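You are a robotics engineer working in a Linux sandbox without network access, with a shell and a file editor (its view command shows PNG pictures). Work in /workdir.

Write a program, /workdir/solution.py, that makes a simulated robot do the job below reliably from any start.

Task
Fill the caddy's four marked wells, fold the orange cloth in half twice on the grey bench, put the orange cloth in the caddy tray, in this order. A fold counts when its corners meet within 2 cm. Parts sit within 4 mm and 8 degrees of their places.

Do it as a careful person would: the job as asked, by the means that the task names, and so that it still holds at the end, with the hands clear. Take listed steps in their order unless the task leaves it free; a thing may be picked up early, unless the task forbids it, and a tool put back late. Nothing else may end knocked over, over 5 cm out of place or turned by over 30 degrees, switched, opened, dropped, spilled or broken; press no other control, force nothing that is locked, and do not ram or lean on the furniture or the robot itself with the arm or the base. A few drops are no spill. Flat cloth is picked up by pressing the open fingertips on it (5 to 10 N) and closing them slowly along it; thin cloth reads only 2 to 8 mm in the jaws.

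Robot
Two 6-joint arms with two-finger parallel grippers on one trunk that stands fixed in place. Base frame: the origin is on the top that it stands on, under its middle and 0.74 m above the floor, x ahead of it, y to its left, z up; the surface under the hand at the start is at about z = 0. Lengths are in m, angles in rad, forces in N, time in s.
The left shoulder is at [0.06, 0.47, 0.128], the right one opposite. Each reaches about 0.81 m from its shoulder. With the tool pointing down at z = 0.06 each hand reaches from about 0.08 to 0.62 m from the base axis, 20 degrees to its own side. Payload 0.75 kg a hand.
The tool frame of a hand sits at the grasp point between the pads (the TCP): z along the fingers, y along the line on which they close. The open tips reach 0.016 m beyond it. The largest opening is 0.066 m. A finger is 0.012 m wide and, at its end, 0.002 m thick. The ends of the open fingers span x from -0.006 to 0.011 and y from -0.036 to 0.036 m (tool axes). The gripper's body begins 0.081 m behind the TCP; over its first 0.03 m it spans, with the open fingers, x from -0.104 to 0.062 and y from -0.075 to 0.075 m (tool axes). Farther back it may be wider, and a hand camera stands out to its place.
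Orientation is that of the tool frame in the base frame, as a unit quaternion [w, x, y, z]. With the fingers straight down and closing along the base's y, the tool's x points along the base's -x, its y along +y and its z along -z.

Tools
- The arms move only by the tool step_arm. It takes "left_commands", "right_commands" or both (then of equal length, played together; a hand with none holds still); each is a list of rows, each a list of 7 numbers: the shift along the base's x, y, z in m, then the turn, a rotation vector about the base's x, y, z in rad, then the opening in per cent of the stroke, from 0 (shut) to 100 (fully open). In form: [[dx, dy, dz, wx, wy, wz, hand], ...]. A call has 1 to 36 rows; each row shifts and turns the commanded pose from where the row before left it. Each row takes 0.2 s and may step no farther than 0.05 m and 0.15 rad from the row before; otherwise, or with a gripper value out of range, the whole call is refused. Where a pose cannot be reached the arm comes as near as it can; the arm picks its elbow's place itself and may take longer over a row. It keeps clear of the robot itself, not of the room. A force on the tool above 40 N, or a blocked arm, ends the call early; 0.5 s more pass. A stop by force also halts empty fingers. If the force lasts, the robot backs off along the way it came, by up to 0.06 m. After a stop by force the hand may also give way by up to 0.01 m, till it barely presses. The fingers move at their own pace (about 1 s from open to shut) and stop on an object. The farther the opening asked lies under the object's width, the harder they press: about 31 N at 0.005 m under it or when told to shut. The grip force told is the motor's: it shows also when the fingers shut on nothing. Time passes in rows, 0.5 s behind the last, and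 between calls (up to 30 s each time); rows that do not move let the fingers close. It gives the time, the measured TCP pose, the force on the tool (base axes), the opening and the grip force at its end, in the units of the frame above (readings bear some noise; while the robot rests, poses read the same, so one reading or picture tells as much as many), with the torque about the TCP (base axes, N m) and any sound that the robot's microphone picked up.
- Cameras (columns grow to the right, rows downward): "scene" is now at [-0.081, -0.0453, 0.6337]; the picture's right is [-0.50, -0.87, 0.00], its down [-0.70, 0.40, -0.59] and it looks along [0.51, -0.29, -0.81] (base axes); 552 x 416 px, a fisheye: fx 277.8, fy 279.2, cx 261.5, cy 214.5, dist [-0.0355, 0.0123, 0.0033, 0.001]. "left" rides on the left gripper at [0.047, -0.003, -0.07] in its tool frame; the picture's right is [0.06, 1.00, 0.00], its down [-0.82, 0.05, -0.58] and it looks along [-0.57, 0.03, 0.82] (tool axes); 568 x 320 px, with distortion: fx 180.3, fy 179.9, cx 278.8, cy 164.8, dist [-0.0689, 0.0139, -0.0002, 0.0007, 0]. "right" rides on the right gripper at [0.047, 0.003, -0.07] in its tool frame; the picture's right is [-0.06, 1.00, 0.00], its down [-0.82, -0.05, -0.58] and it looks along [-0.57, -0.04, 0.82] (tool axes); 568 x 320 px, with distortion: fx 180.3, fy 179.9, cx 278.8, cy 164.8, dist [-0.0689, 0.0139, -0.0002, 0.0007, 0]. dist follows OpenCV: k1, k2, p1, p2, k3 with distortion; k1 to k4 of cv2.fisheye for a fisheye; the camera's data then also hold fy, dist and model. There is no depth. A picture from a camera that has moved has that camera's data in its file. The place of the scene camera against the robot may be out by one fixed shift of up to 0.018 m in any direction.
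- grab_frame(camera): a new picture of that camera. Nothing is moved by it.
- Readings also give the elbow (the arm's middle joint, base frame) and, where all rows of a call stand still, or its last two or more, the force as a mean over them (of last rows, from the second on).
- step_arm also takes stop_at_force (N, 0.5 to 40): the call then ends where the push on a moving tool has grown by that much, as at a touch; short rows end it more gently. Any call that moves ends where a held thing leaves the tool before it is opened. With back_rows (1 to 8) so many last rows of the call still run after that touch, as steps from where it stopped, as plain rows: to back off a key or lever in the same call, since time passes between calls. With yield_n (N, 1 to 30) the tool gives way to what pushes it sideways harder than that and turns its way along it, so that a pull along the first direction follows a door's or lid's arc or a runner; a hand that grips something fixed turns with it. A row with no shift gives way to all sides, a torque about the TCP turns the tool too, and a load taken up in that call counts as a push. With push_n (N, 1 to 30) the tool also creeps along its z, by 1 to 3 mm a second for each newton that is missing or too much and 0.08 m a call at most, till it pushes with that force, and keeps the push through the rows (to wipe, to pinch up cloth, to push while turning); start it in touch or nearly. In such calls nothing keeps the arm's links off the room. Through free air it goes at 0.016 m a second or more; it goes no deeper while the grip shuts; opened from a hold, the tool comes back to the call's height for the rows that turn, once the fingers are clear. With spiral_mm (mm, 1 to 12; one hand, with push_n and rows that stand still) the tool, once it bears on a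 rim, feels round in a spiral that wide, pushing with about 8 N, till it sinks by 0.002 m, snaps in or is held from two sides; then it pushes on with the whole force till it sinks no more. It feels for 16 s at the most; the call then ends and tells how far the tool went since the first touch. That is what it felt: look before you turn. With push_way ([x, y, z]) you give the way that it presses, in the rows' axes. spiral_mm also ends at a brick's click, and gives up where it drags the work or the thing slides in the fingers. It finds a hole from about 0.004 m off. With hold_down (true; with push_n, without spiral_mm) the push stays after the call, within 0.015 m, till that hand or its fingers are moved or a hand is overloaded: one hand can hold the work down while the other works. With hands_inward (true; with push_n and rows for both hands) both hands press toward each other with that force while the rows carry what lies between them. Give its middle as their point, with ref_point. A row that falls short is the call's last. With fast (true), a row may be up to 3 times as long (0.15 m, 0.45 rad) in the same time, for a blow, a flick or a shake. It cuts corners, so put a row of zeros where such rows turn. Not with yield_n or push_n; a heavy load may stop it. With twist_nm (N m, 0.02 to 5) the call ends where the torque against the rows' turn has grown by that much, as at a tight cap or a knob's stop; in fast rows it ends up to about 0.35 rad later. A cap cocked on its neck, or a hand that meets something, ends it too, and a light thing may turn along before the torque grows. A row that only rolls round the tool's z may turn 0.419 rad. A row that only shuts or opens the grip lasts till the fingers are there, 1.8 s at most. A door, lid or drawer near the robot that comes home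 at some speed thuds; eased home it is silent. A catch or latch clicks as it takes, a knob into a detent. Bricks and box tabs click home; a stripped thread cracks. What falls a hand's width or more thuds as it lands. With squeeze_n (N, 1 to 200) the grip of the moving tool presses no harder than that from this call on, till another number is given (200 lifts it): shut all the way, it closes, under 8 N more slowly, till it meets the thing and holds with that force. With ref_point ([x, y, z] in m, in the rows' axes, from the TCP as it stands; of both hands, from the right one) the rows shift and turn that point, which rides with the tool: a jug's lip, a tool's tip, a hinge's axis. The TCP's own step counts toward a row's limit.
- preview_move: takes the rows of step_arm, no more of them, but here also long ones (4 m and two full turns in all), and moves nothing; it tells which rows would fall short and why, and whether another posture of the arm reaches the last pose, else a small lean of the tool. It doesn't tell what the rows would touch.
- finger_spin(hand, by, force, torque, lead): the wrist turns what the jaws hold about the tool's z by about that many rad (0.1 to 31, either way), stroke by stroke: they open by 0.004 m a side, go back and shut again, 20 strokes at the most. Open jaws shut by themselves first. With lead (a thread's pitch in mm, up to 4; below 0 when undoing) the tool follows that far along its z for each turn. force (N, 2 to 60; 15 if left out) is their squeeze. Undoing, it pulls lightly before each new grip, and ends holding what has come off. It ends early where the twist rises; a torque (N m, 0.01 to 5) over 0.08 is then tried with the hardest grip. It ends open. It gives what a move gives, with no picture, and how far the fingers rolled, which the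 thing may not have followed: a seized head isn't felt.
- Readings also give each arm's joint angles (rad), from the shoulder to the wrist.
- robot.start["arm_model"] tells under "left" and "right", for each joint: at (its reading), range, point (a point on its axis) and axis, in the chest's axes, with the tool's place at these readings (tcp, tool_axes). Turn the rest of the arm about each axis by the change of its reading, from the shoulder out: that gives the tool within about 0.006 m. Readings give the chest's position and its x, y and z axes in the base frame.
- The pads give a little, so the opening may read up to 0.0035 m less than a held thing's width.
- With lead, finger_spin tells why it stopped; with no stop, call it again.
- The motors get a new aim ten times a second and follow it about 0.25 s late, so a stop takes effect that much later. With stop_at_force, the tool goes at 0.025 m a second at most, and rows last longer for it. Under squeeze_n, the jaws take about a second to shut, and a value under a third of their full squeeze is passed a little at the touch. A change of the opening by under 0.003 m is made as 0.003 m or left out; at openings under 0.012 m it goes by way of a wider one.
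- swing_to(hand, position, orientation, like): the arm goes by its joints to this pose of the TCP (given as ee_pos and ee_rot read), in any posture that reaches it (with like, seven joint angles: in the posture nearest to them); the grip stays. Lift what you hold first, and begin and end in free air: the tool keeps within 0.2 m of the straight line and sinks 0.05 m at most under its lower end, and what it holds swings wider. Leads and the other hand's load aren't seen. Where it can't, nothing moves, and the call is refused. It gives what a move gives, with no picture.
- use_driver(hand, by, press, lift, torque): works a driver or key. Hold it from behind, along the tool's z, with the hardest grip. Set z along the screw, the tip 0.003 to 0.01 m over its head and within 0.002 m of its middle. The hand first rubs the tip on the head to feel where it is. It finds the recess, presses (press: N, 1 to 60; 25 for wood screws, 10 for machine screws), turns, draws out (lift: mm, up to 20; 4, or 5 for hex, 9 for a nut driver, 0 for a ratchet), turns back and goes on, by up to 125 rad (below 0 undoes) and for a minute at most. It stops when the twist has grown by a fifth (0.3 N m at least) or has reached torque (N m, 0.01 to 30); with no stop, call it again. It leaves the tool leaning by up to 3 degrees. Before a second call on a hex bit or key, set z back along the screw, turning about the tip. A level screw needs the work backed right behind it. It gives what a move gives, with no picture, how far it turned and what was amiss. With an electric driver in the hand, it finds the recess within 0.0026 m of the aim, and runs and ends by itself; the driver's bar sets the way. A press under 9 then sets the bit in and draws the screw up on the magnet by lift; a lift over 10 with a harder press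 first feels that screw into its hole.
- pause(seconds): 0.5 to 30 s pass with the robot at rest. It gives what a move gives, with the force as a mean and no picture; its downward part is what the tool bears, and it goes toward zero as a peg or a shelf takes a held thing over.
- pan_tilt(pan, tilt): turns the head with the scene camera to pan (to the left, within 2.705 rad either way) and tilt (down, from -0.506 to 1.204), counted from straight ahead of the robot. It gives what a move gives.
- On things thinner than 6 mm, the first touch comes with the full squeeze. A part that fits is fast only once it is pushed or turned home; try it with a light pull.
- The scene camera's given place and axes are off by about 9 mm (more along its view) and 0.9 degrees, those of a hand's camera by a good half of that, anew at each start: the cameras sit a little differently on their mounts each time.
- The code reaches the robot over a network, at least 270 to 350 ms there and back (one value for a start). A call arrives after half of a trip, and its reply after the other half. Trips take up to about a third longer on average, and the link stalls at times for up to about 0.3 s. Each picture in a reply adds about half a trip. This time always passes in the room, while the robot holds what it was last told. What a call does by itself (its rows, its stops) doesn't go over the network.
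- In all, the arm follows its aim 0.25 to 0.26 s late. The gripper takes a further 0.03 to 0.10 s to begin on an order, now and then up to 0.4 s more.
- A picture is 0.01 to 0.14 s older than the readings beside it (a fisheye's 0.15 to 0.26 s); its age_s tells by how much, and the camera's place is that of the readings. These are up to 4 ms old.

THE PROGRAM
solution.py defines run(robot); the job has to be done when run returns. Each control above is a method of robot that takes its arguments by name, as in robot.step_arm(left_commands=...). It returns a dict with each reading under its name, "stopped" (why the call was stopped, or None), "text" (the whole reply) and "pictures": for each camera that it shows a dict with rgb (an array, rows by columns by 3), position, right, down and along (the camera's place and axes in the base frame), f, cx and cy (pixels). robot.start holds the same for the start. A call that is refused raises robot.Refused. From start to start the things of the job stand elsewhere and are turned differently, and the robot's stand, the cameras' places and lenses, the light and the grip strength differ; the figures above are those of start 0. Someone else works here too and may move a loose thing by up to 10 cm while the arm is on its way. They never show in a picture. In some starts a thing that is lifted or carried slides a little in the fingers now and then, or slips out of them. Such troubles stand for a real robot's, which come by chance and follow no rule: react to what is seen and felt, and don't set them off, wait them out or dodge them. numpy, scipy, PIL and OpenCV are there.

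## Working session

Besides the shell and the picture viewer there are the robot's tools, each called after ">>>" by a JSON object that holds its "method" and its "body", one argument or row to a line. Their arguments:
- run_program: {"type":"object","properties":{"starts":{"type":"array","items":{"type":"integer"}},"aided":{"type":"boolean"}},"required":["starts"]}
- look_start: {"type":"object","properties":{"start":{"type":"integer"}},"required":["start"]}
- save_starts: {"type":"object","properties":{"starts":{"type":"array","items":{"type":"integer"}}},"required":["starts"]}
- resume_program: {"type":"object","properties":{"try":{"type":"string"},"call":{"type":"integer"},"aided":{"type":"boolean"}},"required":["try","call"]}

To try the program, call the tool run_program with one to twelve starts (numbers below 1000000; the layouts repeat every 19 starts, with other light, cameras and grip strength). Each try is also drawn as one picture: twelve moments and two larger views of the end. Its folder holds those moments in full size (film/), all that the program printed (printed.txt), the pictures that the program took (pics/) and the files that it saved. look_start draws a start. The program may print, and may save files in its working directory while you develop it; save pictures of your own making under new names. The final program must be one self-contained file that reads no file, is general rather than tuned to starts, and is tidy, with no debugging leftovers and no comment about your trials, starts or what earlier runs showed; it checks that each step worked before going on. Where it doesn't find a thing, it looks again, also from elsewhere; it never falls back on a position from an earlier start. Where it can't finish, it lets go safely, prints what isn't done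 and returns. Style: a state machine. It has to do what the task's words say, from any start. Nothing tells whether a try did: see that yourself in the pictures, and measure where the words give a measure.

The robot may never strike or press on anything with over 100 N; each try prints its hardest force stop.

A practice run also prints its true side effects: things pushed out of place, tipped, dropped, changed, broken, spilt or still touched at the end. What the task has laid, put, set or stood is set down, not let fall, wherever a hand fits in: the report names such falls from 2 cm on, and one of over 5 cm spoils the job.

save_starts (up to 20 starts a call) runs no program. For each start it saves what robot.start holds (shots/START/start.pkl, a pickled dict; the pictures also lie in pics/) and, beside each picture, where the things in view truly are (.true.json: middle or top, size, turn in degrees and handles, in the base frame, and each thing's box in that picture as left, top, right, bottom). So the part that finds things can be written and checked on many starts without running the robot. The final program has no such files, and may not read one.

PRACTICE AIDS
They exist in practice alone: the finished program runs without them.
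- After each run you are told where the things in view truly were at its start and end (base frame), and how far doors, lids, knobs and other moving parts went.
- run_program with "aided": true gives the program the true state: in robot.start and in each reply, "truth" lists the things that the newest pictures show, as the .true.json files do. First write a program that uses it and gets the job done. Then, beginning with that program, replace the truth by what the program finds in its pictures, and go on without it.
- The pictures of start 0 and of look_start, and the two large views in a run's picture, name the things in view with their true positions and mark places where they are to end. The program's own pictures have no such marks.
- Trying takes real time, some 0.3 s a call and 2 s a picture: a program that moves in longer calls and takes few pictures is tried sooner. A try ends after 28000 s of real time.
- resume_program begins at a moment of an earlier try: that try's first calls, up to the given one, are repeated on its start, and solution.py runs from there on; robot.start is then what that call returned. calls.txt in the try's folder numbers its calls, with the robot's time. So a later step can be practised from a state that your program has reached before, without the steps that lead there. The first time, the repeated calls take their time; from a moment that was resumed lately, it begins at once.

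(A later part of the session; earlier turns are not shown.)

View /workdir/tmp/a.png

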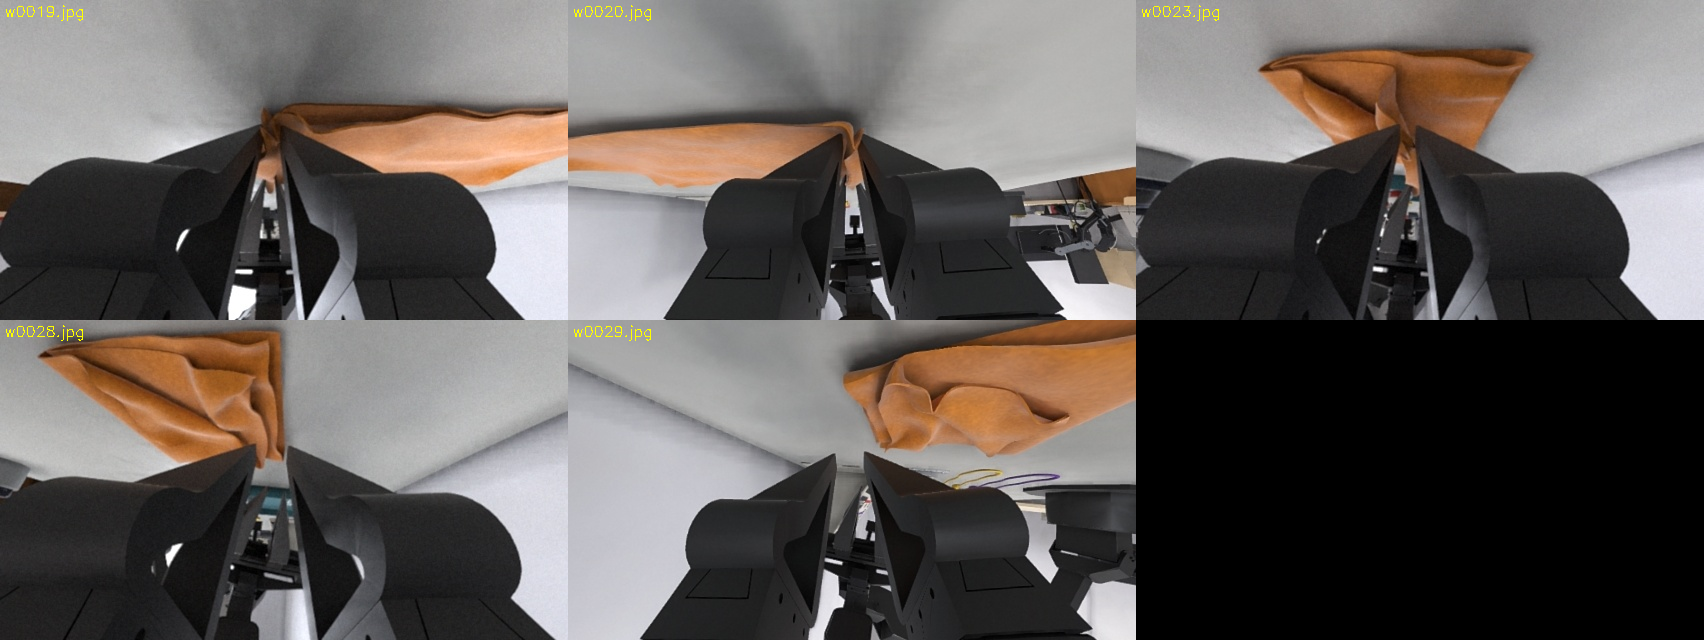

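```bash
cd /workdir; ls; ls dev tmp; wc -l dev/*.py; cat dev/p1_base.py
```

```text
dev
dev_021
dev_026
old
pics
runs
shots
solution.py
start0
tmp
dev:
build.sh
e1.py
e2.py
lib0.py
p1_base.py
p2_vision.py
p3_arms.py
p4_parts.py
p5_cloth.py
p7_dbg.py
p8_job.py
p9_fold.py
x_cr.py
x_drop.py
x_edge.py
x_flip.py
x_fold.py
x_iron.py
x_lay.py
x_mid.py
x_one.py
x_p2.py
x_pinch.py
x_rel.py
x_res.py
x_two.py

tmp:
S.pkl
a.png
after.py
arm.py
b.png
c0000.jpg
cadcal.py
col.py
ds.py
e.py
ed.py
fing.py
fing2.py
j1.py
j2.py
l.sh
lag.npy
last.sh
ld.py
log.txt
m.sh
mont.py
o.txt
off.py
q.py
r.sh
raw.py
rect.py
rel.sh
rounds.py
s.sh
scene_ds.pkl
t1.py
t2.py
t3.py
t4.py
tr.py
v.py
x_v.py
    28 dev/e1.py
    33 dev/e2.py
   116 dev/lib0.py
   230 dev/p1_base.py
   338 dev/p2_vision.py
   208 dev/p3_arms.py
    68 dev/p4_parts.py
   182 dev/p5_cloth.py
    46 dev/p7_dbg.py
   424 dev/p8_job.py
   462 dev/p9_fold.py
    42 dev/x_cr.py
    15 dev/x_drop.py
    65 dev/x_edge.py
    87 dev/x_flip.py
   223 dev/x_fold.py
    36 dev/x_iron.py
    26 dev/x_lay.py
    61 dev/x_mid.py
    48 dev/x_one.py
    31 dev/x_p2.py
    63 dev/x_pinch.py
    56 dev/x_rel.py
     9 dev/x_res.py
    47 dev/x_two.py
  2944 total
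"""Fill the caddy's wells, fold the cloth twice and lay it in the caddy's tray."""
from collections import Counter, namedtuple
from itertools import combinations, permutations, product

import cv2
import numpy as np
from scipy.ndimage import gaussian_filter1d, maximum_filter1d
from scipy.spatial.transform import Rotation

# ---------------------------------------------------------------- geometry

UP = np.array([0.0, 0.0, 1.0])
HANDS = ("left", "right")
SHOULDER = {"left": np.array([0.06, 0.47, 0.128]), "right": np.array([0.06, -0.47, 0.128])}
UPPER_ARM, FOREARM, WRIST_TO_TCP = 0.3059, 0.3, 0.2
SLACK = np.array([0.015, 0.045, 0.03, 0.012, 0.018, 0.016])     # more than friction lets each joint trail by
STROKE = 0.066
TIP = np.array([0.003, 0.0, 0.016])         # middle of the fingertips, tool axes
WALL_X, TALL = 0.72, 0.5
POLE = np.array([[0.0, 0.0, 0.045, TALL]])  # the head's pole as an obstacle: x, y, radius, top


def first(pair):
    return pair[0]


def unit(v):
    return v / (np.linalg.norm(v, axis=-1, keepdims=True) + 1e-12)


def wrap(angle):
    return (angle + np.pi) % (2 * np.pi) - np.pi


def level(v, z=0.0):
    """The same place on the bench, at height z."""
    return np.array([v[0], v[1], z])


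def way(angle):
    return np.array([np.cos(angle), np.sin(angle), 0.0])


def bearing(v):
    return np.arctan2(v[1], v[0])


def turn(rotvec):
    return Rotation.from_rotvec(rotvec).as_matrix()


def turn_between(start, end):
    return Rotation.from_matrix(end @ start.T).as_rotvec()


def tool_axes(yaw, lean=0.0, toward=None):
    """Fingers down, the camera facing along yaw, then the fingers leant toward a bearing."""
    toward = yaw if toward is None else toward
    return turn(lean * way(toward - np.pi / 2)) @ turn(yaw * UP) @ np.diag([-1.0, 1.0, -1.0])


def lean_of(axes):
    return np.arccos(min(-axes[2, 2], 1.0))


def other_hand(hand):
    return HANDS[1 - HANDS.index(hand)]


def outward(hand, point):
    return bearing(point - SHOULDER[hand])


def reachable(hand, point, axes, span=0.585):
    """Whether the arm holds this pose elbow-up, clear of its joint limits and of a straight wrist."""
    wrist = point - WRIST_TO_TCP * axes[:, 2] - SHOULDER[hand]
    reach = np.linalg.norm(wrist)
    past_pole = np.clip(-SHOULDER[hand][:2] @ wrist[:2] / (wrist[:2] @ wrist[:2]), 0, 1) * wrist + SHOULDER[hand]
    if not 0.17 < reach < span or np.linalg.norm(past_pole[:2]) < 0.11:
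        return False
    slope = np.arctan2(np.hypot(wrist[0], wrist[1]), wrist[2])
    fore = slope + np.arccos((FOREARM ** 2 + reach ** 2 - UPPER_ARM ** 2) / (2 * FOREARM * reach))
    m = (turn(bearing(wrist) * UP) @ turn([0, fore, 0])).T @ axes
    roll, pitch, spin = np.arctan2(m[1, 2], m[0, 2]), lean_of(-m), np.arctan2(m[2, 1], -m[2, 0])
    return abs(bearing(wrist)) < 2.2 and abs(roll) < 1.5 and 0.25 < pitch < 2.1 and abs(spin) < 2.85


def within_reach(hand, point, axes, span=0.592):
    """The pose, with the fingers leant outward as far as the arm needs to get to the point."""
    out = point - SHOULDER[hand]
    for _ in range(30):
        if np.linalg.norm(out - WRIST_TO_TCP * axes[:, 2]) > span:
            axes = turn(0.04 * np.cross(axes[:, 2], unit(out))) @ axes
    return point, axes


# ---------------------------------------------------------------- pictures

# hue range in degrees, least saturation, range of brightness (the bench has 1)
COLOURS = {
    "teal": (178, 201, 0.25, 0.0, 1.2),
    "blue": (203, 222, 0.30, 0.3, 1.6),
    "green": (115, 155, 0.30, 0.25, 1.4),
    "red": (-10, 13, 0.35, 0.3, 1.5),
    "brown": (12, 40, 0.22, 0.15, 0.66),
    "orange": (16, 38, 0.30, 0.15, 2.0),
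}


class View:
    """One picture with its camera model; the colours are balanced so that the bench is white."""

    def __init__(self, shot):
        self.origin = np.array(shot["position"], float)
        self.axes = np.array([shot["right"], shot["down"], shot["along"]], float)
        self.focal = np.array([shot["f"], shot["fy"]])
        self.centre = np.array([shot["cx"], shot["cy"]])
        self.dist = np.array(shot["dist"], float)
        self.fisheye = shot["model"] == "fisheye"
        rgb = np.asarray(shot["rgb"], np.float32)
        self.height, self.width = rgb.shape[:2]
        some = rgb[::3, ::3].reshape(-1, 3)
        top = some.max(1)
        grey = some[(top > 90) & (top < 250) & (some.min(1) > 0.68 * top)]
        self.rgb = rgb / (np.median(grey, 0) if len(grey) > 50 else np.float32(170))
        self.hue, self.sat, self.val = cv2.split(
            cv2.cvtColor(cv2.GaussianBlur(self.rgb, (0, 0), 0.8), cv2.COLOR_RGB2HSV))
        self.free = np.ones((self.height, self.width), bool)        # pixels that nothing known covers

    def mask(self, colour, strict=1.0):
        if colour == "white":
            return (self.sat < 0.2) & (self.val > 0.55)
        if colour == "black":
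            return (self.sat < 0.3) & (self.val < 0.5)
        low, high, sat, dark, bright = COLOURS[colour]
        tinted = ((self.hue - low) % 360 < high - low) & (self.sat > strict * sat)
        return tinted & (self.val > dark) & (self.val < bright)

    def project(self, points):
        local = (np.asarray(points) - self.origin) @ self.axes.T
        xy = local[..., :2] / np.maximum(local[..., 2:], 1e-3)
        r2 = (xy ** 2).sum(-1, keepdims=True)
        k = self.dist
        if self.fisheye:
            r = np.sqrt(r2) + 1e-9
            t = np.arctan(r)
            xy = xy * t * np.polyval([*k[::-1], 1.0], t * t) / r
        else:
            r2 = np.minimum(r2, 6.0)
            skew = 2 * xy * (xy @ k[[3, 2]])[..., None] + r2 * k[[3, 2]]
            xy = xy * (1 + r2 * (k[0] + r2 * (k[1] + r2 * k[4]))) + skew
        return xy * self.focal + self.centre

    def rays(self, pixels):
        pixels = np.asarray(pixels, float).reshape(-1, 1, 2)
        matrix = np.diag([*self.focal, 1.0])
        matrix[:2, 2] = self.centre
        undo = cv2.fisheye.undistortPoints if self.fisheye else cv2.undistortPoints
        xy = undo(pixels, matrix, self.dist).reshape(-1, 2)
        return unit(np.c_[xy, np.ones(len(xy))] @ self.axes)

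    def on_plane(self, pixels, z=0.0):
        rays = self.rays(pixels)
        return self.origin + rays * ((z - self.origin[2]) / np.minimum(rays[:, 2:], -0.05))

    def inside(self, pixels, margin=2):
        return ((pixels >= margin) & (pixels < np.array([self.width, self.height]) - 1 - margin)).all(-1)

    def sample(self, image, pixels):
        """Values of an image at a two-dimensional array of pixel positions; 0 beyond the picture."""
        pixels = np.asarray(pixels, np.float32)
        return cv2.remap(image.astype(np.float32), pixels[..., 0], pixels[..., 1], cv2.INTER_LINEAR)

    def holds(self, mask, pixels):
        return self.sample(mask, pixels[None])[0] > 0.5

    def snap(self, signal, pixels, normals, reach):
        """Moves each pixel along its normal to where the signal falls most steeply; also gives that fall."""
        steps = np.arange(-reach - 1.0, reach + 1.25, 0.5)
        along = normals[:, ::-1] * [1, -1]
        lines = pixels[:, None] + steps[:, None] * normals[:, None]
        profile = sum(self.sample(signal, lines + side * along[:, None]) for side in (-1, 0, 1)) / 3
        fall = profile[:, :-3] - profile[:, 3:]
        fall = np.linalg.norm(fall, axis=-1) if fall.ndim == 3 else fall
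        middle = steps[:-3] + 0.75
        best = (fall * (1 - 0.4 * (middle / reach) ** 2))[:, 1:-1].argmax(1) + 1
        before, peak, after = (fall[np.arange(len(best)), best + i] for i in (-1, 0, 1))
        shift = np.clip(0.5 * (after - before) / np.maximum(2 * peak - before - after, 1e-6), -1, 1)
        return pixels + (middle[best] + 0.5 * shift)[:, None] * normals, peak

    def normals(self, points, tangents, away):
        """Picture normals of edges through points, on the side to which away points."""
        pixels = self.project(points)
        normals = unit(self.project(points + 1e-3 * tangents) - pixels)[:, ::-1] * [1, -1]
        side = ((self.project(points + 1e-3 * away) - pixels) * normals).sum(1, keepdims=True)
        return pixels, normals * np.where(side < 0, -1, 1)


class Plan:
    """A square grid over a level plane, onto which pictures are laid out as seen from above."""

    def __init__(self, middle, half, cell, z=0.0):
        self.cell, self.size = cell, 2 * int(half / cell) + 1
        self.corner = np.array(middle[:2]) - cell * (self.size // 2)
        grid = np.stack(np.meshgrid(*[np.arange(self.size)] * 2), -1)
        self.points = np.dstack([self.place(grid), np.full(grid.shape[:2], z)])

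    def place(self, cells):
        return self.corner + np.asarray(cells) * self.cell

    def cells(self, points):
        return (np.asarray(points)[..., :2] - self.corner) / self.cell

    def lay(self, view, image):
        return view.sample(image, view.project(self.points))

    def fill(self, polygon):
        image = np.zeros((self.size, self.size), np.uint8)
        return cv2.fillPoly(image, [np.int32(np.round(16 * self.cells(polygon)))], 1, shift=4)


def hull(points):
    return cv2.convexHull(np.float32(points)[:, :2].copy())[:, 0].astype(float)


def ring(count, start=0.0, end=2 * np.pi):
    angles = start + (np.arange(count) + 0.5) * (end - start) / count
    return np.c_[np.cos(angles), np.sin(angles), np.zeros(count)]
```

```bash
cd /workdir; cat dev/p9_fold.py
```

```text
# ---------------------------------------------------------------- the cloth's part of the job

AHEAD, LEFT = way(0.0), way(np.pi / 2)
NEAR, FAR = 0.15, 0.62      # the ends of the lane along which the cloth is worked
# Ways of the fingertips that hold the cloth, as x and height: to hang it up, to lay its lower half down
# away from the robot, to come back over that half, and to lay all of it down toward the robot.
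HANG = ((0.19, 0.31), (0.19, 0.29))
TRAIL = ((0.19, 0.27), (0.25, 0.24), (0.34, 0.215), (0.44, 0.125), (0.47, 0.11))
RETURN = ((0.43, 0.125), (0.385, 0.095), (0.36, 0.05))
SPREAD = ((0.54, 0.31), (0.54, 0.27), (0.42, 0.22), (0.28, 0.07))
# The arc that takes one end of the strip over to the other, as the share of the way and the height.
FLIP = np.array([(0.15, 0.056), (0.31, 0.088), (0.52, 0.1), (0.76, 0.088), (0.89, 0.06), (0.94, 0.04)])
CLOSING = np.linspace(JAWS, 0.0, 9)[1:]     # the openings of a pinch, row by row
CLOTH_TRIES = 24

# Both hands hold an edge across a track, a span apart; side is 1 if the cloth lay farther along the track, else -1.
Hold = namedtuple("Hold", "origin along span side")
Lead = namedtuple("Lead", "edge goal facing depth")     # to bring the edge of a folded cloth to a goal, facing a way


class Job(Wells):

    def __init__(self, robot):
        super().__init__(robot)
        self.tilts = {hand: [] for hand in HANDS}
        self.drift = np.zeros(3)        # where the hands find the cloth against where the scene camera has it
        self.lane = None
        self.outline = self.plans = self.lead = self.hold = self.insets = self.targets = None
        self.way_back = None            # the state that lays the held cloth down again after a setback
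        self.creases = []               # for each fold made, the way that its crease faces
        self.drags = []                 # from where to where corners have been dragged since the cloth was lifted

    # ------------------------------------------------------------ seeing the cloth

    def see_cloth(self):
        """Takes the cloth's outline from the scene camera, and finds the strip of bench that has most room for it."""
        view = self.overview()
        self.map_clutter(view, but_cloth=True)
        view.free = ~np.any([part.cover(view, pose, 0.01) for part, pose in self.parts.items()], 0)
        view.origin = view.origin + self.drift
        self.outline = Outline(view, np.array([0.36, 0.12, 0.0]), 0.36, 0.002)
        show(self.outline, self.outline.corners(), name="s")  #D
        self.clutter[:, :2] += self.drift[:2]
        self.place_caddy(Caddy(self.caddy.origin + self.drift, self.caddy.axes))
        obstacles = self.obstacles()
        beside = obstacles[(obstacles[:, 0] > 0.15) & (obstacles[:, 0] < 0.54)]
        ys = np.arange(0.0, 0.17, 0.005)
        room = (np.abs(beside[:, 1] - ys[:, None]) - beside[:, 2]).min(1)
        self.lane = ys[np.argmax(np.minimum(room, 0.2) - 0.01 * ys)]
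        log("lane", self.lane, room.max(), self.drift)  #D

    def see_corner(self, hand, corner, reach):
        """The corner as a hand's camera shows it, within reach of where it was expected."""
        outline = Outline(self.arms.look(hand), corner.tip, 0.11, 0.001)
        found = outline.corners(0.035) if corner.score > VAGUE else [
            corner._replace(tip=point) for point in outline.points[outline.seen]]
        found = [c for c in found if np.linalg.norm(c.tip - corner.tip) < reach and c.inward @ corner.inward > 0.7]
        show(outline, found[:3], [corner.tip], "h")  #D
        if not found:
            raise Setback("the cloth's corner is not where it was")
        return max(found, key=lambda c: c.score - np.linalg.norm(c.tip - corner.tip) / reach)

    def sight(self, plans):
        """Looks at each hand's corner from two heights. How the corner seems to shift tells how the hand truly leans."""
        arms, sighted = self.arms, {}
        self.reach_for({hand: (pinch_at(plan)[0] + 0.1 * plan.axes[:, 2] / plan.axes[2, 2], plan.axes)
                        for hand, plan in plans.items()}, STROKE)
        far = {hand: plan._replace(corner=self.see_corner(hand, plan.corner, 0.05)) for hand, plan in plans.items()}
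        heights = {hand: arms.pose[hand][0][2] for hand in plans}
        arms.move({hand: [(pinch_at(plan)[0] + 0.025 * UP, plan.axes)] for hand, plan in far.items()}, 0.025, 1.0)
        for hand, (cost, before, axes) in far.items():
            corner = self.see_corner(hand, before, 0.02)
            slope = (before.tip - corner.tip) / (heights[hand] - arms.pose[hand][0][2])
            across = axes[:, 1] @ turn(outward(hand, corner.tip) * UP)
            if min(before.score, corner.score) > 0.4 and np.linalg.norm(slope) < 0.15:
                self.tilts[hand].append((across, slope @ axes[:, 1]))
            tilt = self.tilt(hand, corner.tip, axes)
            log("corner", hand, round(before.score, 2), round(corner.score, 2), corner.tip, "off", (1000 * (corner.tip - plans[hand].corner.tip)).round(), "vis %.1f used %.1f" % (np.degrees(slope @ axes[:, 1]), np.degrees(tilt @ axes[:, 1])), "true", near_truth(corner.tip))  #D
            corner = corner._replace(tip=corner.tip - 0.025 * tilt)
            sighted[hand] = Pinch(cost, corner, turn(np.cross(tilt, UP)) @ axes)
        self.drift += 0.5 * np.mean([sighted[hand].corner.tip - plans[hand].corner.tip for hand in plans], 0)
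        return sighted

    def tilt(self, hand, point, axes):
        """How a hand truly leans along the line of its jaws, from its sightings; later ones count more."""
        rows = np.array([np.r_[across[:2], slope] for across, slope in self.tilts[hand]]).reshape(-1, 3)
        rows = np.vstack([rows * 0.7 ** np.arange(len(rows))[::-1, None], 0.15 * np.eye(2, 3)])
        across = axes[:, 1] @ turn(outward(hand, point) * UP)
        return np.linalg.lstsq(rows[:, :2], rows[:, 2], rcond=None)[0] @ across[:2] * axes[:, 1]

    def see_targets(self, forward):
        """Finds the corners of the lower half, which lie a little ahead of the hands, for them to be met."""
        self.targets = {}
        for hand in HANDS:
            tip, inside = level(self.arms.point(hand, TIP)), facing(self.arms.pose[hand][1])
            guess = Corner(1.0, tip + 0.05 * forward - self.insets[hand] * inside, unit(inside - forward))
            self.targets[hand] = self.see_corner(hand, guess, 0.06)
        span = np.linalg.norm(self.targets["left"].tip - self.targets["right"].tip)
        log("LOWER", round(1000 * span), [(round(c.score, 2), near_truth(c.tip)) for c in self.targets.values()])  #D
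        leeway = min(0.011 + 0.005 * self.tries["lift"], 0.03) if not self.creases else 0.035
        if abs(span - SIDE / 2 ** len(self.creases)) > leeway:
            raise Setback("the lower half's corners do not lie flat")

    # ------------------------------------------------------------ handling the cloth

    def reach_for(self, goals, opening):
        """Takes each hand, its jaws that far open, to a pose over whatever stands between."""
        paths = {}
        for hand, goal in goals.items():
            self.arms.opening[hand] = opening
            poses = route(hand, self.arms.pose[hand], goal, hand_points(STROKE), self.obstacles())
            paths[hand] = poses + poses[-1:] * (4 - len(poses))
        self.arms.move(paths, 0.045)

    def slide(self, paths, force):
        """Presses the fingertips on the cloth at each path's first pose and draws it along through the others."""
        arms = self.arms
        arms.move({hand: [(poses[0][0] + 0.009 * UP, poses[0][1])] for hand, poses in paths.items()}, 0.02, 1.0)
        arms.touch(paths, force)
        arms.move({hand: [(level(point, arms.aim[hand][0][2]), axes) for point, axes in poses[1:]]
                   for hand, poses in paths.items()}, 0.015, 0.0, push_n=force, push_way=[0, 0, -1])
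        arms.aim.update({hand: arms.pose[hand] for hand in paths})
        arms.shift({hand: 0.08 * UP for hand in paths}, 0.03)

    def pinch(self, poses, advances):
        """Gathers the cloth between the fingertips, while each hand advances by so much."""
        arms = self.arms
        goals = {hand: tcp + 0.007 * UP for hand, (tcp, _) in poses.items()}
        arms.opening.update({hand: JAWS for hand in poses})
        arms.move({hand: [(goals[hand], axes)] for hand, (_, axes) in poses.items()}, 0.01, 1.0)
        arms.settle(goals, np.zeros(3), np.array([0.003, 0.003, 0.006]))
        arms.touch(poses, 7)
        for hand in poses: log("touch", hand, (1000 * (arms.pose[hand][0] - poses[hand][0]) @ poses[hand][1]).round(1))  #D
        for _ in range(4):
            ramp = CLOSING[CLOSING < max(0.004, min(map(arms.gap, poses)) - 0.003)]
            try:
                arms.press({hand: ramp for hand in poses}, 7, shifts={
                    hand: np.tile(advance / len(CLOSING), (len(ramp), 1)) for hand, advance in advances.items()})
                break
            except Setback:
                pass
        for hand in poses: log("closed", hand, (1000 * (arms.pose[hand][0] - poses[hand][0]) @ poses[hand][1]).round(1), arms.gap(hand))  #D

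    def pinch_edge(self):
        """Pinches both ends of the planned edge and peels it off the bench; gives the pinches and their spots."""
        arms, plans = self.arms, self.sight(self.plans)
        T("before")  #D
        self.pinch({hand: pinch_at(plan, self.bite + 0.005 * self.tries["layer"]) for hand, plan in plans.items()},
                   {hand: JAWS / 2 * sweep_of(plan) for hand, plan in plans.items()})
        spots = {hand: level(arms.point(hand, TIP)) for hand in HANDS}
        self.insets = {hand: (spots[hand] - plan.corner.tip) @ facing(plan.axes) for hand, plan in plans.items()}
        arms.shift({hand: 0.035 * UP + 0.02 * sweep_of(plan) for hand, plan in plans.items()}, 0.015)
        T("peeled"); log("PINCH", round(1000 * np.linalg.norm(spots["left"] - spots["right"])), self.insets)  #D
        return plans, spots["left"], spots["right"]

    def check_hold(self, hands):
        for hand in hands: log("HOLD", hand, self.arms.gap(hand), self.arms.squeeze(hand), near_truth(self.arms.point(hand, TIP)))  #D
        if not all(self.arms.gap(hand) > 0.0006 and self.arms.squeeze(hand) > 2.5 for hand in hands):
            raise Setback("the cloth is not in the fingers")

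    def check_bare(self, hand, plan):
        """Looks whether a layer has stayed behind where a corner was taken up."""
        view = self.arms.look(hand)
        snap(view, "w")  #D
        spots = view.project([plan.corner.tip + a * sweep_of(plan) + b * facing(plan.axes)
                              for a, b in product(np.linspace(0.0, 0.035, 8), np.linspace(0.0, 0.06, 13))])
        log("BARE", view.holds(view.mask("orange") & view.free, spots).mean(), view.holds(view.free, spots).mean())  #D
        if view.holds(view.mask("orange") & view.free, spots).mean() > 0.1:
            self.tries["layer"] += 1
            raise Setback("a layer of the cloth has stayed behind")

    def carry_edge(self, stations, step, **options):
        """Takes the edge that both hands hold along its track, through stations of distance and height."""
        origin, along, span, _ = self.hold
        poses = [abreast(origin + distance * along + height * UP, along, span) for distance, height in stations]
        self.arms.move({hand: [pose[hand] for pose in poses] for hand in HANDS}, step, **options)

    def lay_edge(self, distance, sense):
        """Lowers the held edge there and lets it unroll from the fingers, along the track or against it."""
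        arms, forward, height = self.arms, sense * self.hold.along, self.low + 0.007 * len(self.creases)
        self.carry_edge([(distance - sense * 0.008, 0.04), (distance, height)], 0.01, trust=1.0)
        arms.settle({hand: arms.aim[hand][0] for hand in HANDS}, np.zeros(3), np.array([0.002, 0.002, 0.004]))
        T("down"); log("  tips", [arms.point(h, TIP) for h in HANDS], [arms.gap(h) for h in HANDS])  #D
        self.way_back = None
        log("CURLED", sense == self.hold.side)  #D
        if sense == self.hold.side:
            arms.grip({hand: 0.016 for hand in HANDS})
            T("opened")  #D
            arms.shift({hand: 0.045 * forward - 0.004 * UP for hand in HANDS}, 0.01)
        else:
            arms.work_jaws({hand: np.linspace(0.01, 0.06, 6) for hand in HANDS},
                           {hand: np.tile(0.005 * forward, (6, 1)) for hand in HANDS})
        T("wiped")  #D
        arms.shift({hand: 0.06 * UP for hand in HANDS}, 0.03)
        for h in HANDS: snap(arms.look(h), "w")  #D

    low, bite, unroll = 0.014, BITE, (0.03, 0.034)

    # ------------------------------------------------------------ deciding what the cloth needs

    def survey_cloth(self):
        self.tries["cloth"] += 1
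        self.see_cloth()
        log("AREA", round(self.outline.area / SIDE ** 2, 2), len(self.creases), [(round(s.flaw), round(1000 * s.span)) for s in self.outline.sides()], [(round(float(e.flaw), 1), round(np.degrees(bearing(e.out)))) for e in self.outline.hems(9)[:2]]); T("survey")  #D
        while self.creases and not self.outline.is_folded(len(self.creases)):
            log("UNDONE")  #D
            self.creases.pop()
        if self.tries["cloth"] > CLOTH_TRIES:
            return None
        return (self.judge_open, self.judge_strip, self.judge_square)[len(self.creases)]

    def judge_open(self):
        """A cloth that shows a whole side is taken up by it. Any other is dragged, or lifted by a part of a side."""
        dragged = len(self.drags) >= (1 if self.tries["lift"] else 3)
        for edge in self.outline.hems() + (self.outline.stretches()[:3] if dragged else []):
            self.plans = pinch_pair(edge, self.obstacles())
            if self.plans:
                log("PAIR", round(edge.flaw, 1), round(1000 * edge.span), round(np.degrees(bearing(edge.out))), [(round(p.cost, 1), round(np.degrees(bearing(facing(p.axes)))), round(np.degrees(lean_of(p.axes)))) for p in self.plans.values()])  #D
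                return self.lift_cloth
        return self.drag_cloth

    def judge_strip(self):
        """The strip is folded from the end that, facing the robot, has the first crease on the right."""
        sides, obstacles = self.outline.sides(), self.obstacles()
        end = max(sides, key=lambda side: side.out @ np.cross(self.creases[0], UP))
        along = unit(sides[[side is end for side in sides].index(True) - 2].middle - end.middle)
        self.lead = Lead(end._replace(out=-along), None, -AHEAD, SIDE)
        log("FLIPCOST", flip_cost(end.middle, along, obstacles), end.middle, along)  #D
        if along[0] > 0.85 and flip_cost(end.middle, along, obstacles) < 6:
            poses = abreast(end.middle, along, 0.085)
            self.plans = {hand: Pinch(0.0, corner, poses[hand][1]) for hand, corner in zip(HANDS, (end.left, end.right))}
            return self.flip_strip
        goals = np.array([[x, self.lane - y, 0.0] for y in (0.0, 0.03, 0.06) for x in np.arange(0.11, 0.3, 0.01)])
        costs = np.minimum([flip_cost(goal, AHEAD, obstacles) for goal in goals], 10).reshape(3, -1)
        self.lead = self.lead._replace(goal=goals[gaussian_filter1d(costs, 2.0, mode="constant", cval=10).argmin()])
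        return self.turn_strip

    def judge_square(self):
        """The folded cloth is brought up beside the tray, its last crease first."""
        edge = max(self.outline.sides(), key=lambda side: side.out @ self.creases[1])
        pull = self.caddy.axes[:, 0] * -np.sign(self.caddy.axes[1, 0])
        self.lead = Lead(edge, level(self.caddy.at(Caddy.TRAY)) - 0.17 * pull, pull, SIDE / 2)
        ready = edge.out @ pull > 0.95 and np.linalg.norm(edge.middle - self.lead.goal) < 0.04
        return self.carry_cloth if ready else self.turn_square

    # ------------------------------------------------------------ opening the cloth

    def drag_cloth(self):
        """Drags a corner along the bench to an end of the lane, which draws the cloth open."""
        arms, hand, middle, options = self.arms, "left", self.outline.middle, []
        ends = [corner.tip for hem in self.outline.hems() for corner in (hem.left, hem.right)]
        for corner, far in product(self.outline.corners(), (False, True)):
            goal = np.array([FAR, self.lane, 0.0] if far else [NEAR, min(self.lane, 0.06), 0.0])
            gain = np.linalg.norm(goal - middle) - np.linalg.norm(corner.tip - middle)
            out = unit(corner.tip - middle) @ unit(goal - middle)
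            useful = not self.drags if far else any(np.allclose(corner.tip, end) for end in ends)
            repeats = sum(np.linalg.norm(np.r_[corner.tip, goal] - drag) < 0.05 for drag in self.drags)
            cost = 2 * (1 - out) ** 2 - 5 * corner.score - 50 * min(gain, 0.15) - 4 * useful + 4 * repeats
            options.append((cost, corner, goal))
        _, corner, goal = min(options, key=first)
        self.drags.append(np.r_[corner.tip, goal])
        log("DRAG", round(corner.score, 2), corner.tip, goal)  #D
        plan = Pinch(0.0, corner, tool_axes(outward(hand, corner.tip)))
        try:
            plan = self.sight({hand: plan})[hand]
        except Setback:
            pass
        spot = plan.corner.tip + 0.018 * plan.corner.inward - plan.axes @ TIP
        arms.opening[hand] = 0.004
        arms.move({hand: [(spot + 0.05 * UP, plan.axes)]}, 0.02, 1.0, rest=4)
        self.slide({hand: [(spot, plan.axes), (goal, plan.axes)]}, 5)
        return self.survey_cloth

    def lift_cloth(self):
        """Takes the open cloth up by an edge, so that it hangs from both hands."""
        self.tries["lift"] += 1
        self.tries["lay"], self.drags = 0, []
        plans, left, right = self.pinch_edge()
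        self.check_hold(HANDS)
        span, most = np.linalg.norm(left - right), SIDE - sum(self.insets.values()) - 0.004
        whole = span > most - 0.04 and min(plan.corner.score for plan in plans.values()) > VAGUE
        side = np.sign(np.cross(sweep_of(plans["left"]), left - right)[2])
        self.hold = Hold(self.lane * LEFT, AHEAD, min(span + 0.012 * whole, most), side)
        self.way_back = self.spread_cloth
        self.carry_edge([(np.clip((left + right)[0] / 2 + 0.06 * sweep_of(plans["left"])[0], 0.22, 0.45), 0.18)], 0.025)
        return self.lay_half if whole else self.spread_cloth

    def spread_cloth(self):
        """Lays all of the hanging cloth down toward the robot."""
        self.carry_edge([(self.arms.point("left", TIP)[0], 0.2), SPREAD[0]], 0.035, rest=6)
        self.carry_edge(SPREAD[1:], 0.02)
        self.lay_edge(0.235, -1)
        return self.survey_cloth

    # ------------------------------------------------------------ folding

    def lay_half(self):
        """Lays the hanging cloth's lower half face down, and looks whether its corners have come to lie flat."""
        self.tries["lay"] += 1
        self.carry_edge(HANG, 0.035, rest=6)
        self.check_hold(HANDS)
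        T("hang")  #D
        self.carry_edge(TRAIL + RETURN, 0.02)
        T("short")  #D
        self.check_hold(HANDS)
        try:
            self.see_targets(-AHEAD)
        except Setback:
            self.carry_edge(RETURN[::-1], 0.03)
            return self.lay_half if self.tries["lay"] < 2 else self.spread_cloth
        return self.close_fold

    def flip_strip(self):
        """Takes the near end of the strip over toward its far end."""
        end = self.lead.edge
        plans, left, right = self.pinch_edge()
        shift = np.mean([plans[hand].corner.tip - self.plans[hand].corner.tip for hand in HANDS], 0)
        whole_way = end.middle + shift - (SIDE - self.unroll[1]) * end.out - (left + right) / 2
        self.hold = Hold((left + right) / 2, unit(whole_way), np.linalg.norm(left - right), 1)
        self.way_back = self.unflip_strip
        self.check_hold(HANDS)
        self.check_bare("left", plans["left"])
        self.carry_edge(FLIP * [np.linalg.norm(whole_way), 1], 0.02)
        T("short")  #D
        self.check_hold(HANDS)
        self.see_targets(self.hold.along)
        return self.close_fold

    def unflip_strip(self):
        """Takes the strip's end back to where it lay."""
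        come = (self.arms.point("left", TIP) - self.hold.origin) @ self.hold.along
        self.carry_edge([station for station in FLIP[::-1] * [0.21, 1] if station[0] < max(come, 0.04)], 0.02)
        self.lay_edge(-0.003, -1)
        return self.survey_cloth

    def close_fold(self):
        """Lays the held corners on those of the lower half. Of the strip's, the open ones count most."""
        across = unit(self.targets["left"].tip - self.targets["right"].tip)
        left = self.targets["left"].tip - self.insets["left"] * across
        right = self.targets["right"].tip + self.insets["right"] * across
        most = self.hold.span + 0.003 if self.creases else SIDE - sum(self.insets.values()) - 0.003
        span = np.clip(np.linalg.norm(left - right), self.hold.span - 0.003, most)
        middle = left - span / 2 * across if self.creases else (left + right) / 2
        self.hold, sense = Hold(middle, np.cross(across, UP), span, self.hold.side), 1 if self.creases else -1
        log("  targets", [c.tip for c in self.targets.values()], span)  #D
        self.lay_edge(-sense * self.unroll[len(self.creases)], sense)
        self.creases.append(-sense * self.hold.along)
        T("FOLD%d" % len(self.creases))  #D
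        return self.survey_cloth

    # ------------------------------------------------------------ moving the folded cloth

    def course(self):
        """The places of the folded cloth's middle and the ways that its leading edge faces, from here to the goal."""
        edge, goal, facing_there, depth = self.lead
        angle, shares = np.clip(wrap(bearing(facing_there) - bearing(edge.out)), -1.9, 1.9), np.linspace(0, 1, 7)
        begin, end = edge.middle - depth / 2 * edge.out, goal - depth / 2 * facing_there
        log("TURN", round(np.degrees(angle)), begin, end)  #D
        self.creases = [turn(angle * UP) @ crease for crease in self.creases]
        return begin + np.outer(shares ** 1.5, end - begin), np.array([turn(s * angle * UP) @ edge.out for s in shares])

    def press_path(self, hand, spots, outs):
        """The cost and poses of the best way for a hand to press on these spots, its jaws along these directions."""
        obstacles, options = self.obstacles(), []
        for flip, lean in product((np.pi / 2, -np.pi / 2), (0.0, 0.3, -0.3, 0.55, -0.55)):
            poses, costs = [], []
            for spot, out in zip(spots, outs):
                axes = tool_axes(bearing(out) + flip, lean)
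                axes = turn(np.cross(self.tilt(hand, spot, axes), UP)) @ axes
                leant = within_reach(hand, spot - axes @ TIP, axes, 0.575)[1]
                poses.append((spot - leant @ TIP, leant))
                costs.append(min(room_cost(hand, *poses[-1], obstacles), 20) + 10 * np.linalg.norm(turn_between(axes, leant)))
            wraps = np.abs(np.diff([spin_of(hand, pose) for pose in poses])).max() > 3
            options.append((max(costs) + np.mean(costs) + 2 * lean ** 2 + 50 * wraps, poses))
        return min(options, key=first)

    def shove(self, paths, opening, force):
        self.reach_for({hand: (poses[0][0] + 0.06 * UP, poses[0][1]) for hand, poses in paths.items()}, opening)
        self.slide(paths, force)

    def turn_strip(self):
        """Presses on the strip near both ends, and slides and turns it as a whole, keeping it taut."""
        (spots, outs), options = self.course(), []
        arms = np.linspace(0.092, 0.096, len(outs))[:, None] * outs
        for side in (1, -1):
            (left, right) = self.press_path("left", spots + side * arms, outs), self.press_path("right", spots - side * arms, outs)
            crossed = (side * outs[:, 1]).min() < -0.45 or not all(map(apart, left[1], right[1]))
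            options.append((left[0] + right[0] + 50 * crossed, {"left": left[1], "right": right[1]}))
        log("  costs", [round(o[0], 1) for o in options])  #D
        self.shove(min(options, key=first)[1], 0.004, 6)
        return self.survey_cloth

    def turn_square(self):
        """Presses the open fingers on the middle of the folded cloth, and slides and turns it as a whole."""
        spots, outs = self.course()
        cost, poses, hand = min(((*self.press_path(hand, spots, outs), hand) for hand in HANDS), key=first)
        log("  cost", hand, round(cost, 1))  #D
        self.shove({hand: poses}, STROKE, 8)
        return self.survey_cloth

    def carry_cloth(self):
        """Pinches the folded cloth's spine and draws it over the tray's wall."""
        arms, hand, edge, pull = self.arms, "right", self.lead.edge, self.lead.facing
        tray, obstacles = level(self.caddy.at(Caddy.TRAY)), self.obstacles()
        middle, end = edge.middle, tray + 0.06 * pull
        cost, flip, lean = min((2 * lean ** 2 + sum(
            room_cost(hand, spot - axes @ TIP, axes, obstacles[obstacles[:, 3] > 0.03]) for spot in (middle, end)), flip, lean)
            for flip, lean in product((np.pi / 2, -np.pi / 2), (0.0, 0.2, -0.2, 0.4, -0.4, 0.6))
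            for axes in [tool_axes(bearing(pull) + flip, lean)])
        log("CARRY", tray, pull, cost, flip, lean)  #D
        axes = tool_axes(bearing(edge.out) + flip, lean)
        self.reach_for({hand: (middle + 0.08 * axes[:, 2] / axes[2, 2] - axes @ TIP, axes)}, STROKE)
        outline = Outline(arms.look(hand), middle, 0.16, 0.001)
        show(outline, outline.corners(), [middle], "h")  #D
        near = outline.points[outline.seen & (np.abs(np.cross(edge.out, outline.points - middle)[:, 2]) < 0.03)]
        middle = middle + ((near - middle) @ edge.out).max() * edge.out
        axes = turn(np.cross(self.tilt(hand, middle, axes), UP)) @ axes
        T("before")  #D
        self.pinch({hand: (middle - 0.012 * edge.out - axes @ TIP, axes)}, {})
        arms.shift({hand: 0.035 * UP}, 0.015)
        self.check_hold([hand])
        axes = turn(wrap(bearing(pull) - bearing(edge.out)) * UP) @ axes
        for point in (tray - 0.12 * pull + 0.05 * UP, tray + 0.05 * UP, end + 0.035 * UP, end + 0.018 * UP):
            arms.move({hand: [(point - axes @ TIP, axes)]}, 0.012, 1.0)
            T("carry")  #D
        arms.grip({hand: 0.035}, 3)
        arms.shift({hand: 0.12 * UP}, 0.03)
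        snap(arms.look(hand), "w")  #D
        self.park(); snap(arms.look("scene"), "v"); T("END")  #D
        return None

    # ------------------------------------------------------------ setbacks

    def free_cloth(self):
        """Lays down whatever of the cloth is still held, and lets go."""
        arms, way_back, self.way_back = self.arms, self.way_back, None
        if way_back:
            return way_back
        shut = [hand for hand in HANDS if arms.opening[hand] == 0]
        if shut:
            arms.move({hand: [(level(arms.pose[hand][0], 0.04), arms.pose[hand][1])] for hand in shut}, 0.02)
            arms.grip({hand: 0.03 for hand in shut}, 3)
        arms.shift({hand: 0.06 * UP for hand in HANDS}, 0.03)
        return self.survey_cloth

    def run(self, state=None):
        state = state or self.survey
        began = time.time()  #D
        while state and self.tries["setback"] < 10:
            if time.time() - began > 2300 and state == self.survey_cloth: break  #D
            log("== STATE", state.__name__, self.arms.reply["t"], self.move and self.move.part.name)  #D
            try:
                state = state()
            except Setback as setback:
                log("SETBACK", setback)  #D
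                self.tries["setback"] += 1
                state = self.free_cloth if self.tries["cloth"] else self.recover


def run(robot):
    robot = Spy(robot)  #D
    Job(robot).run()
```

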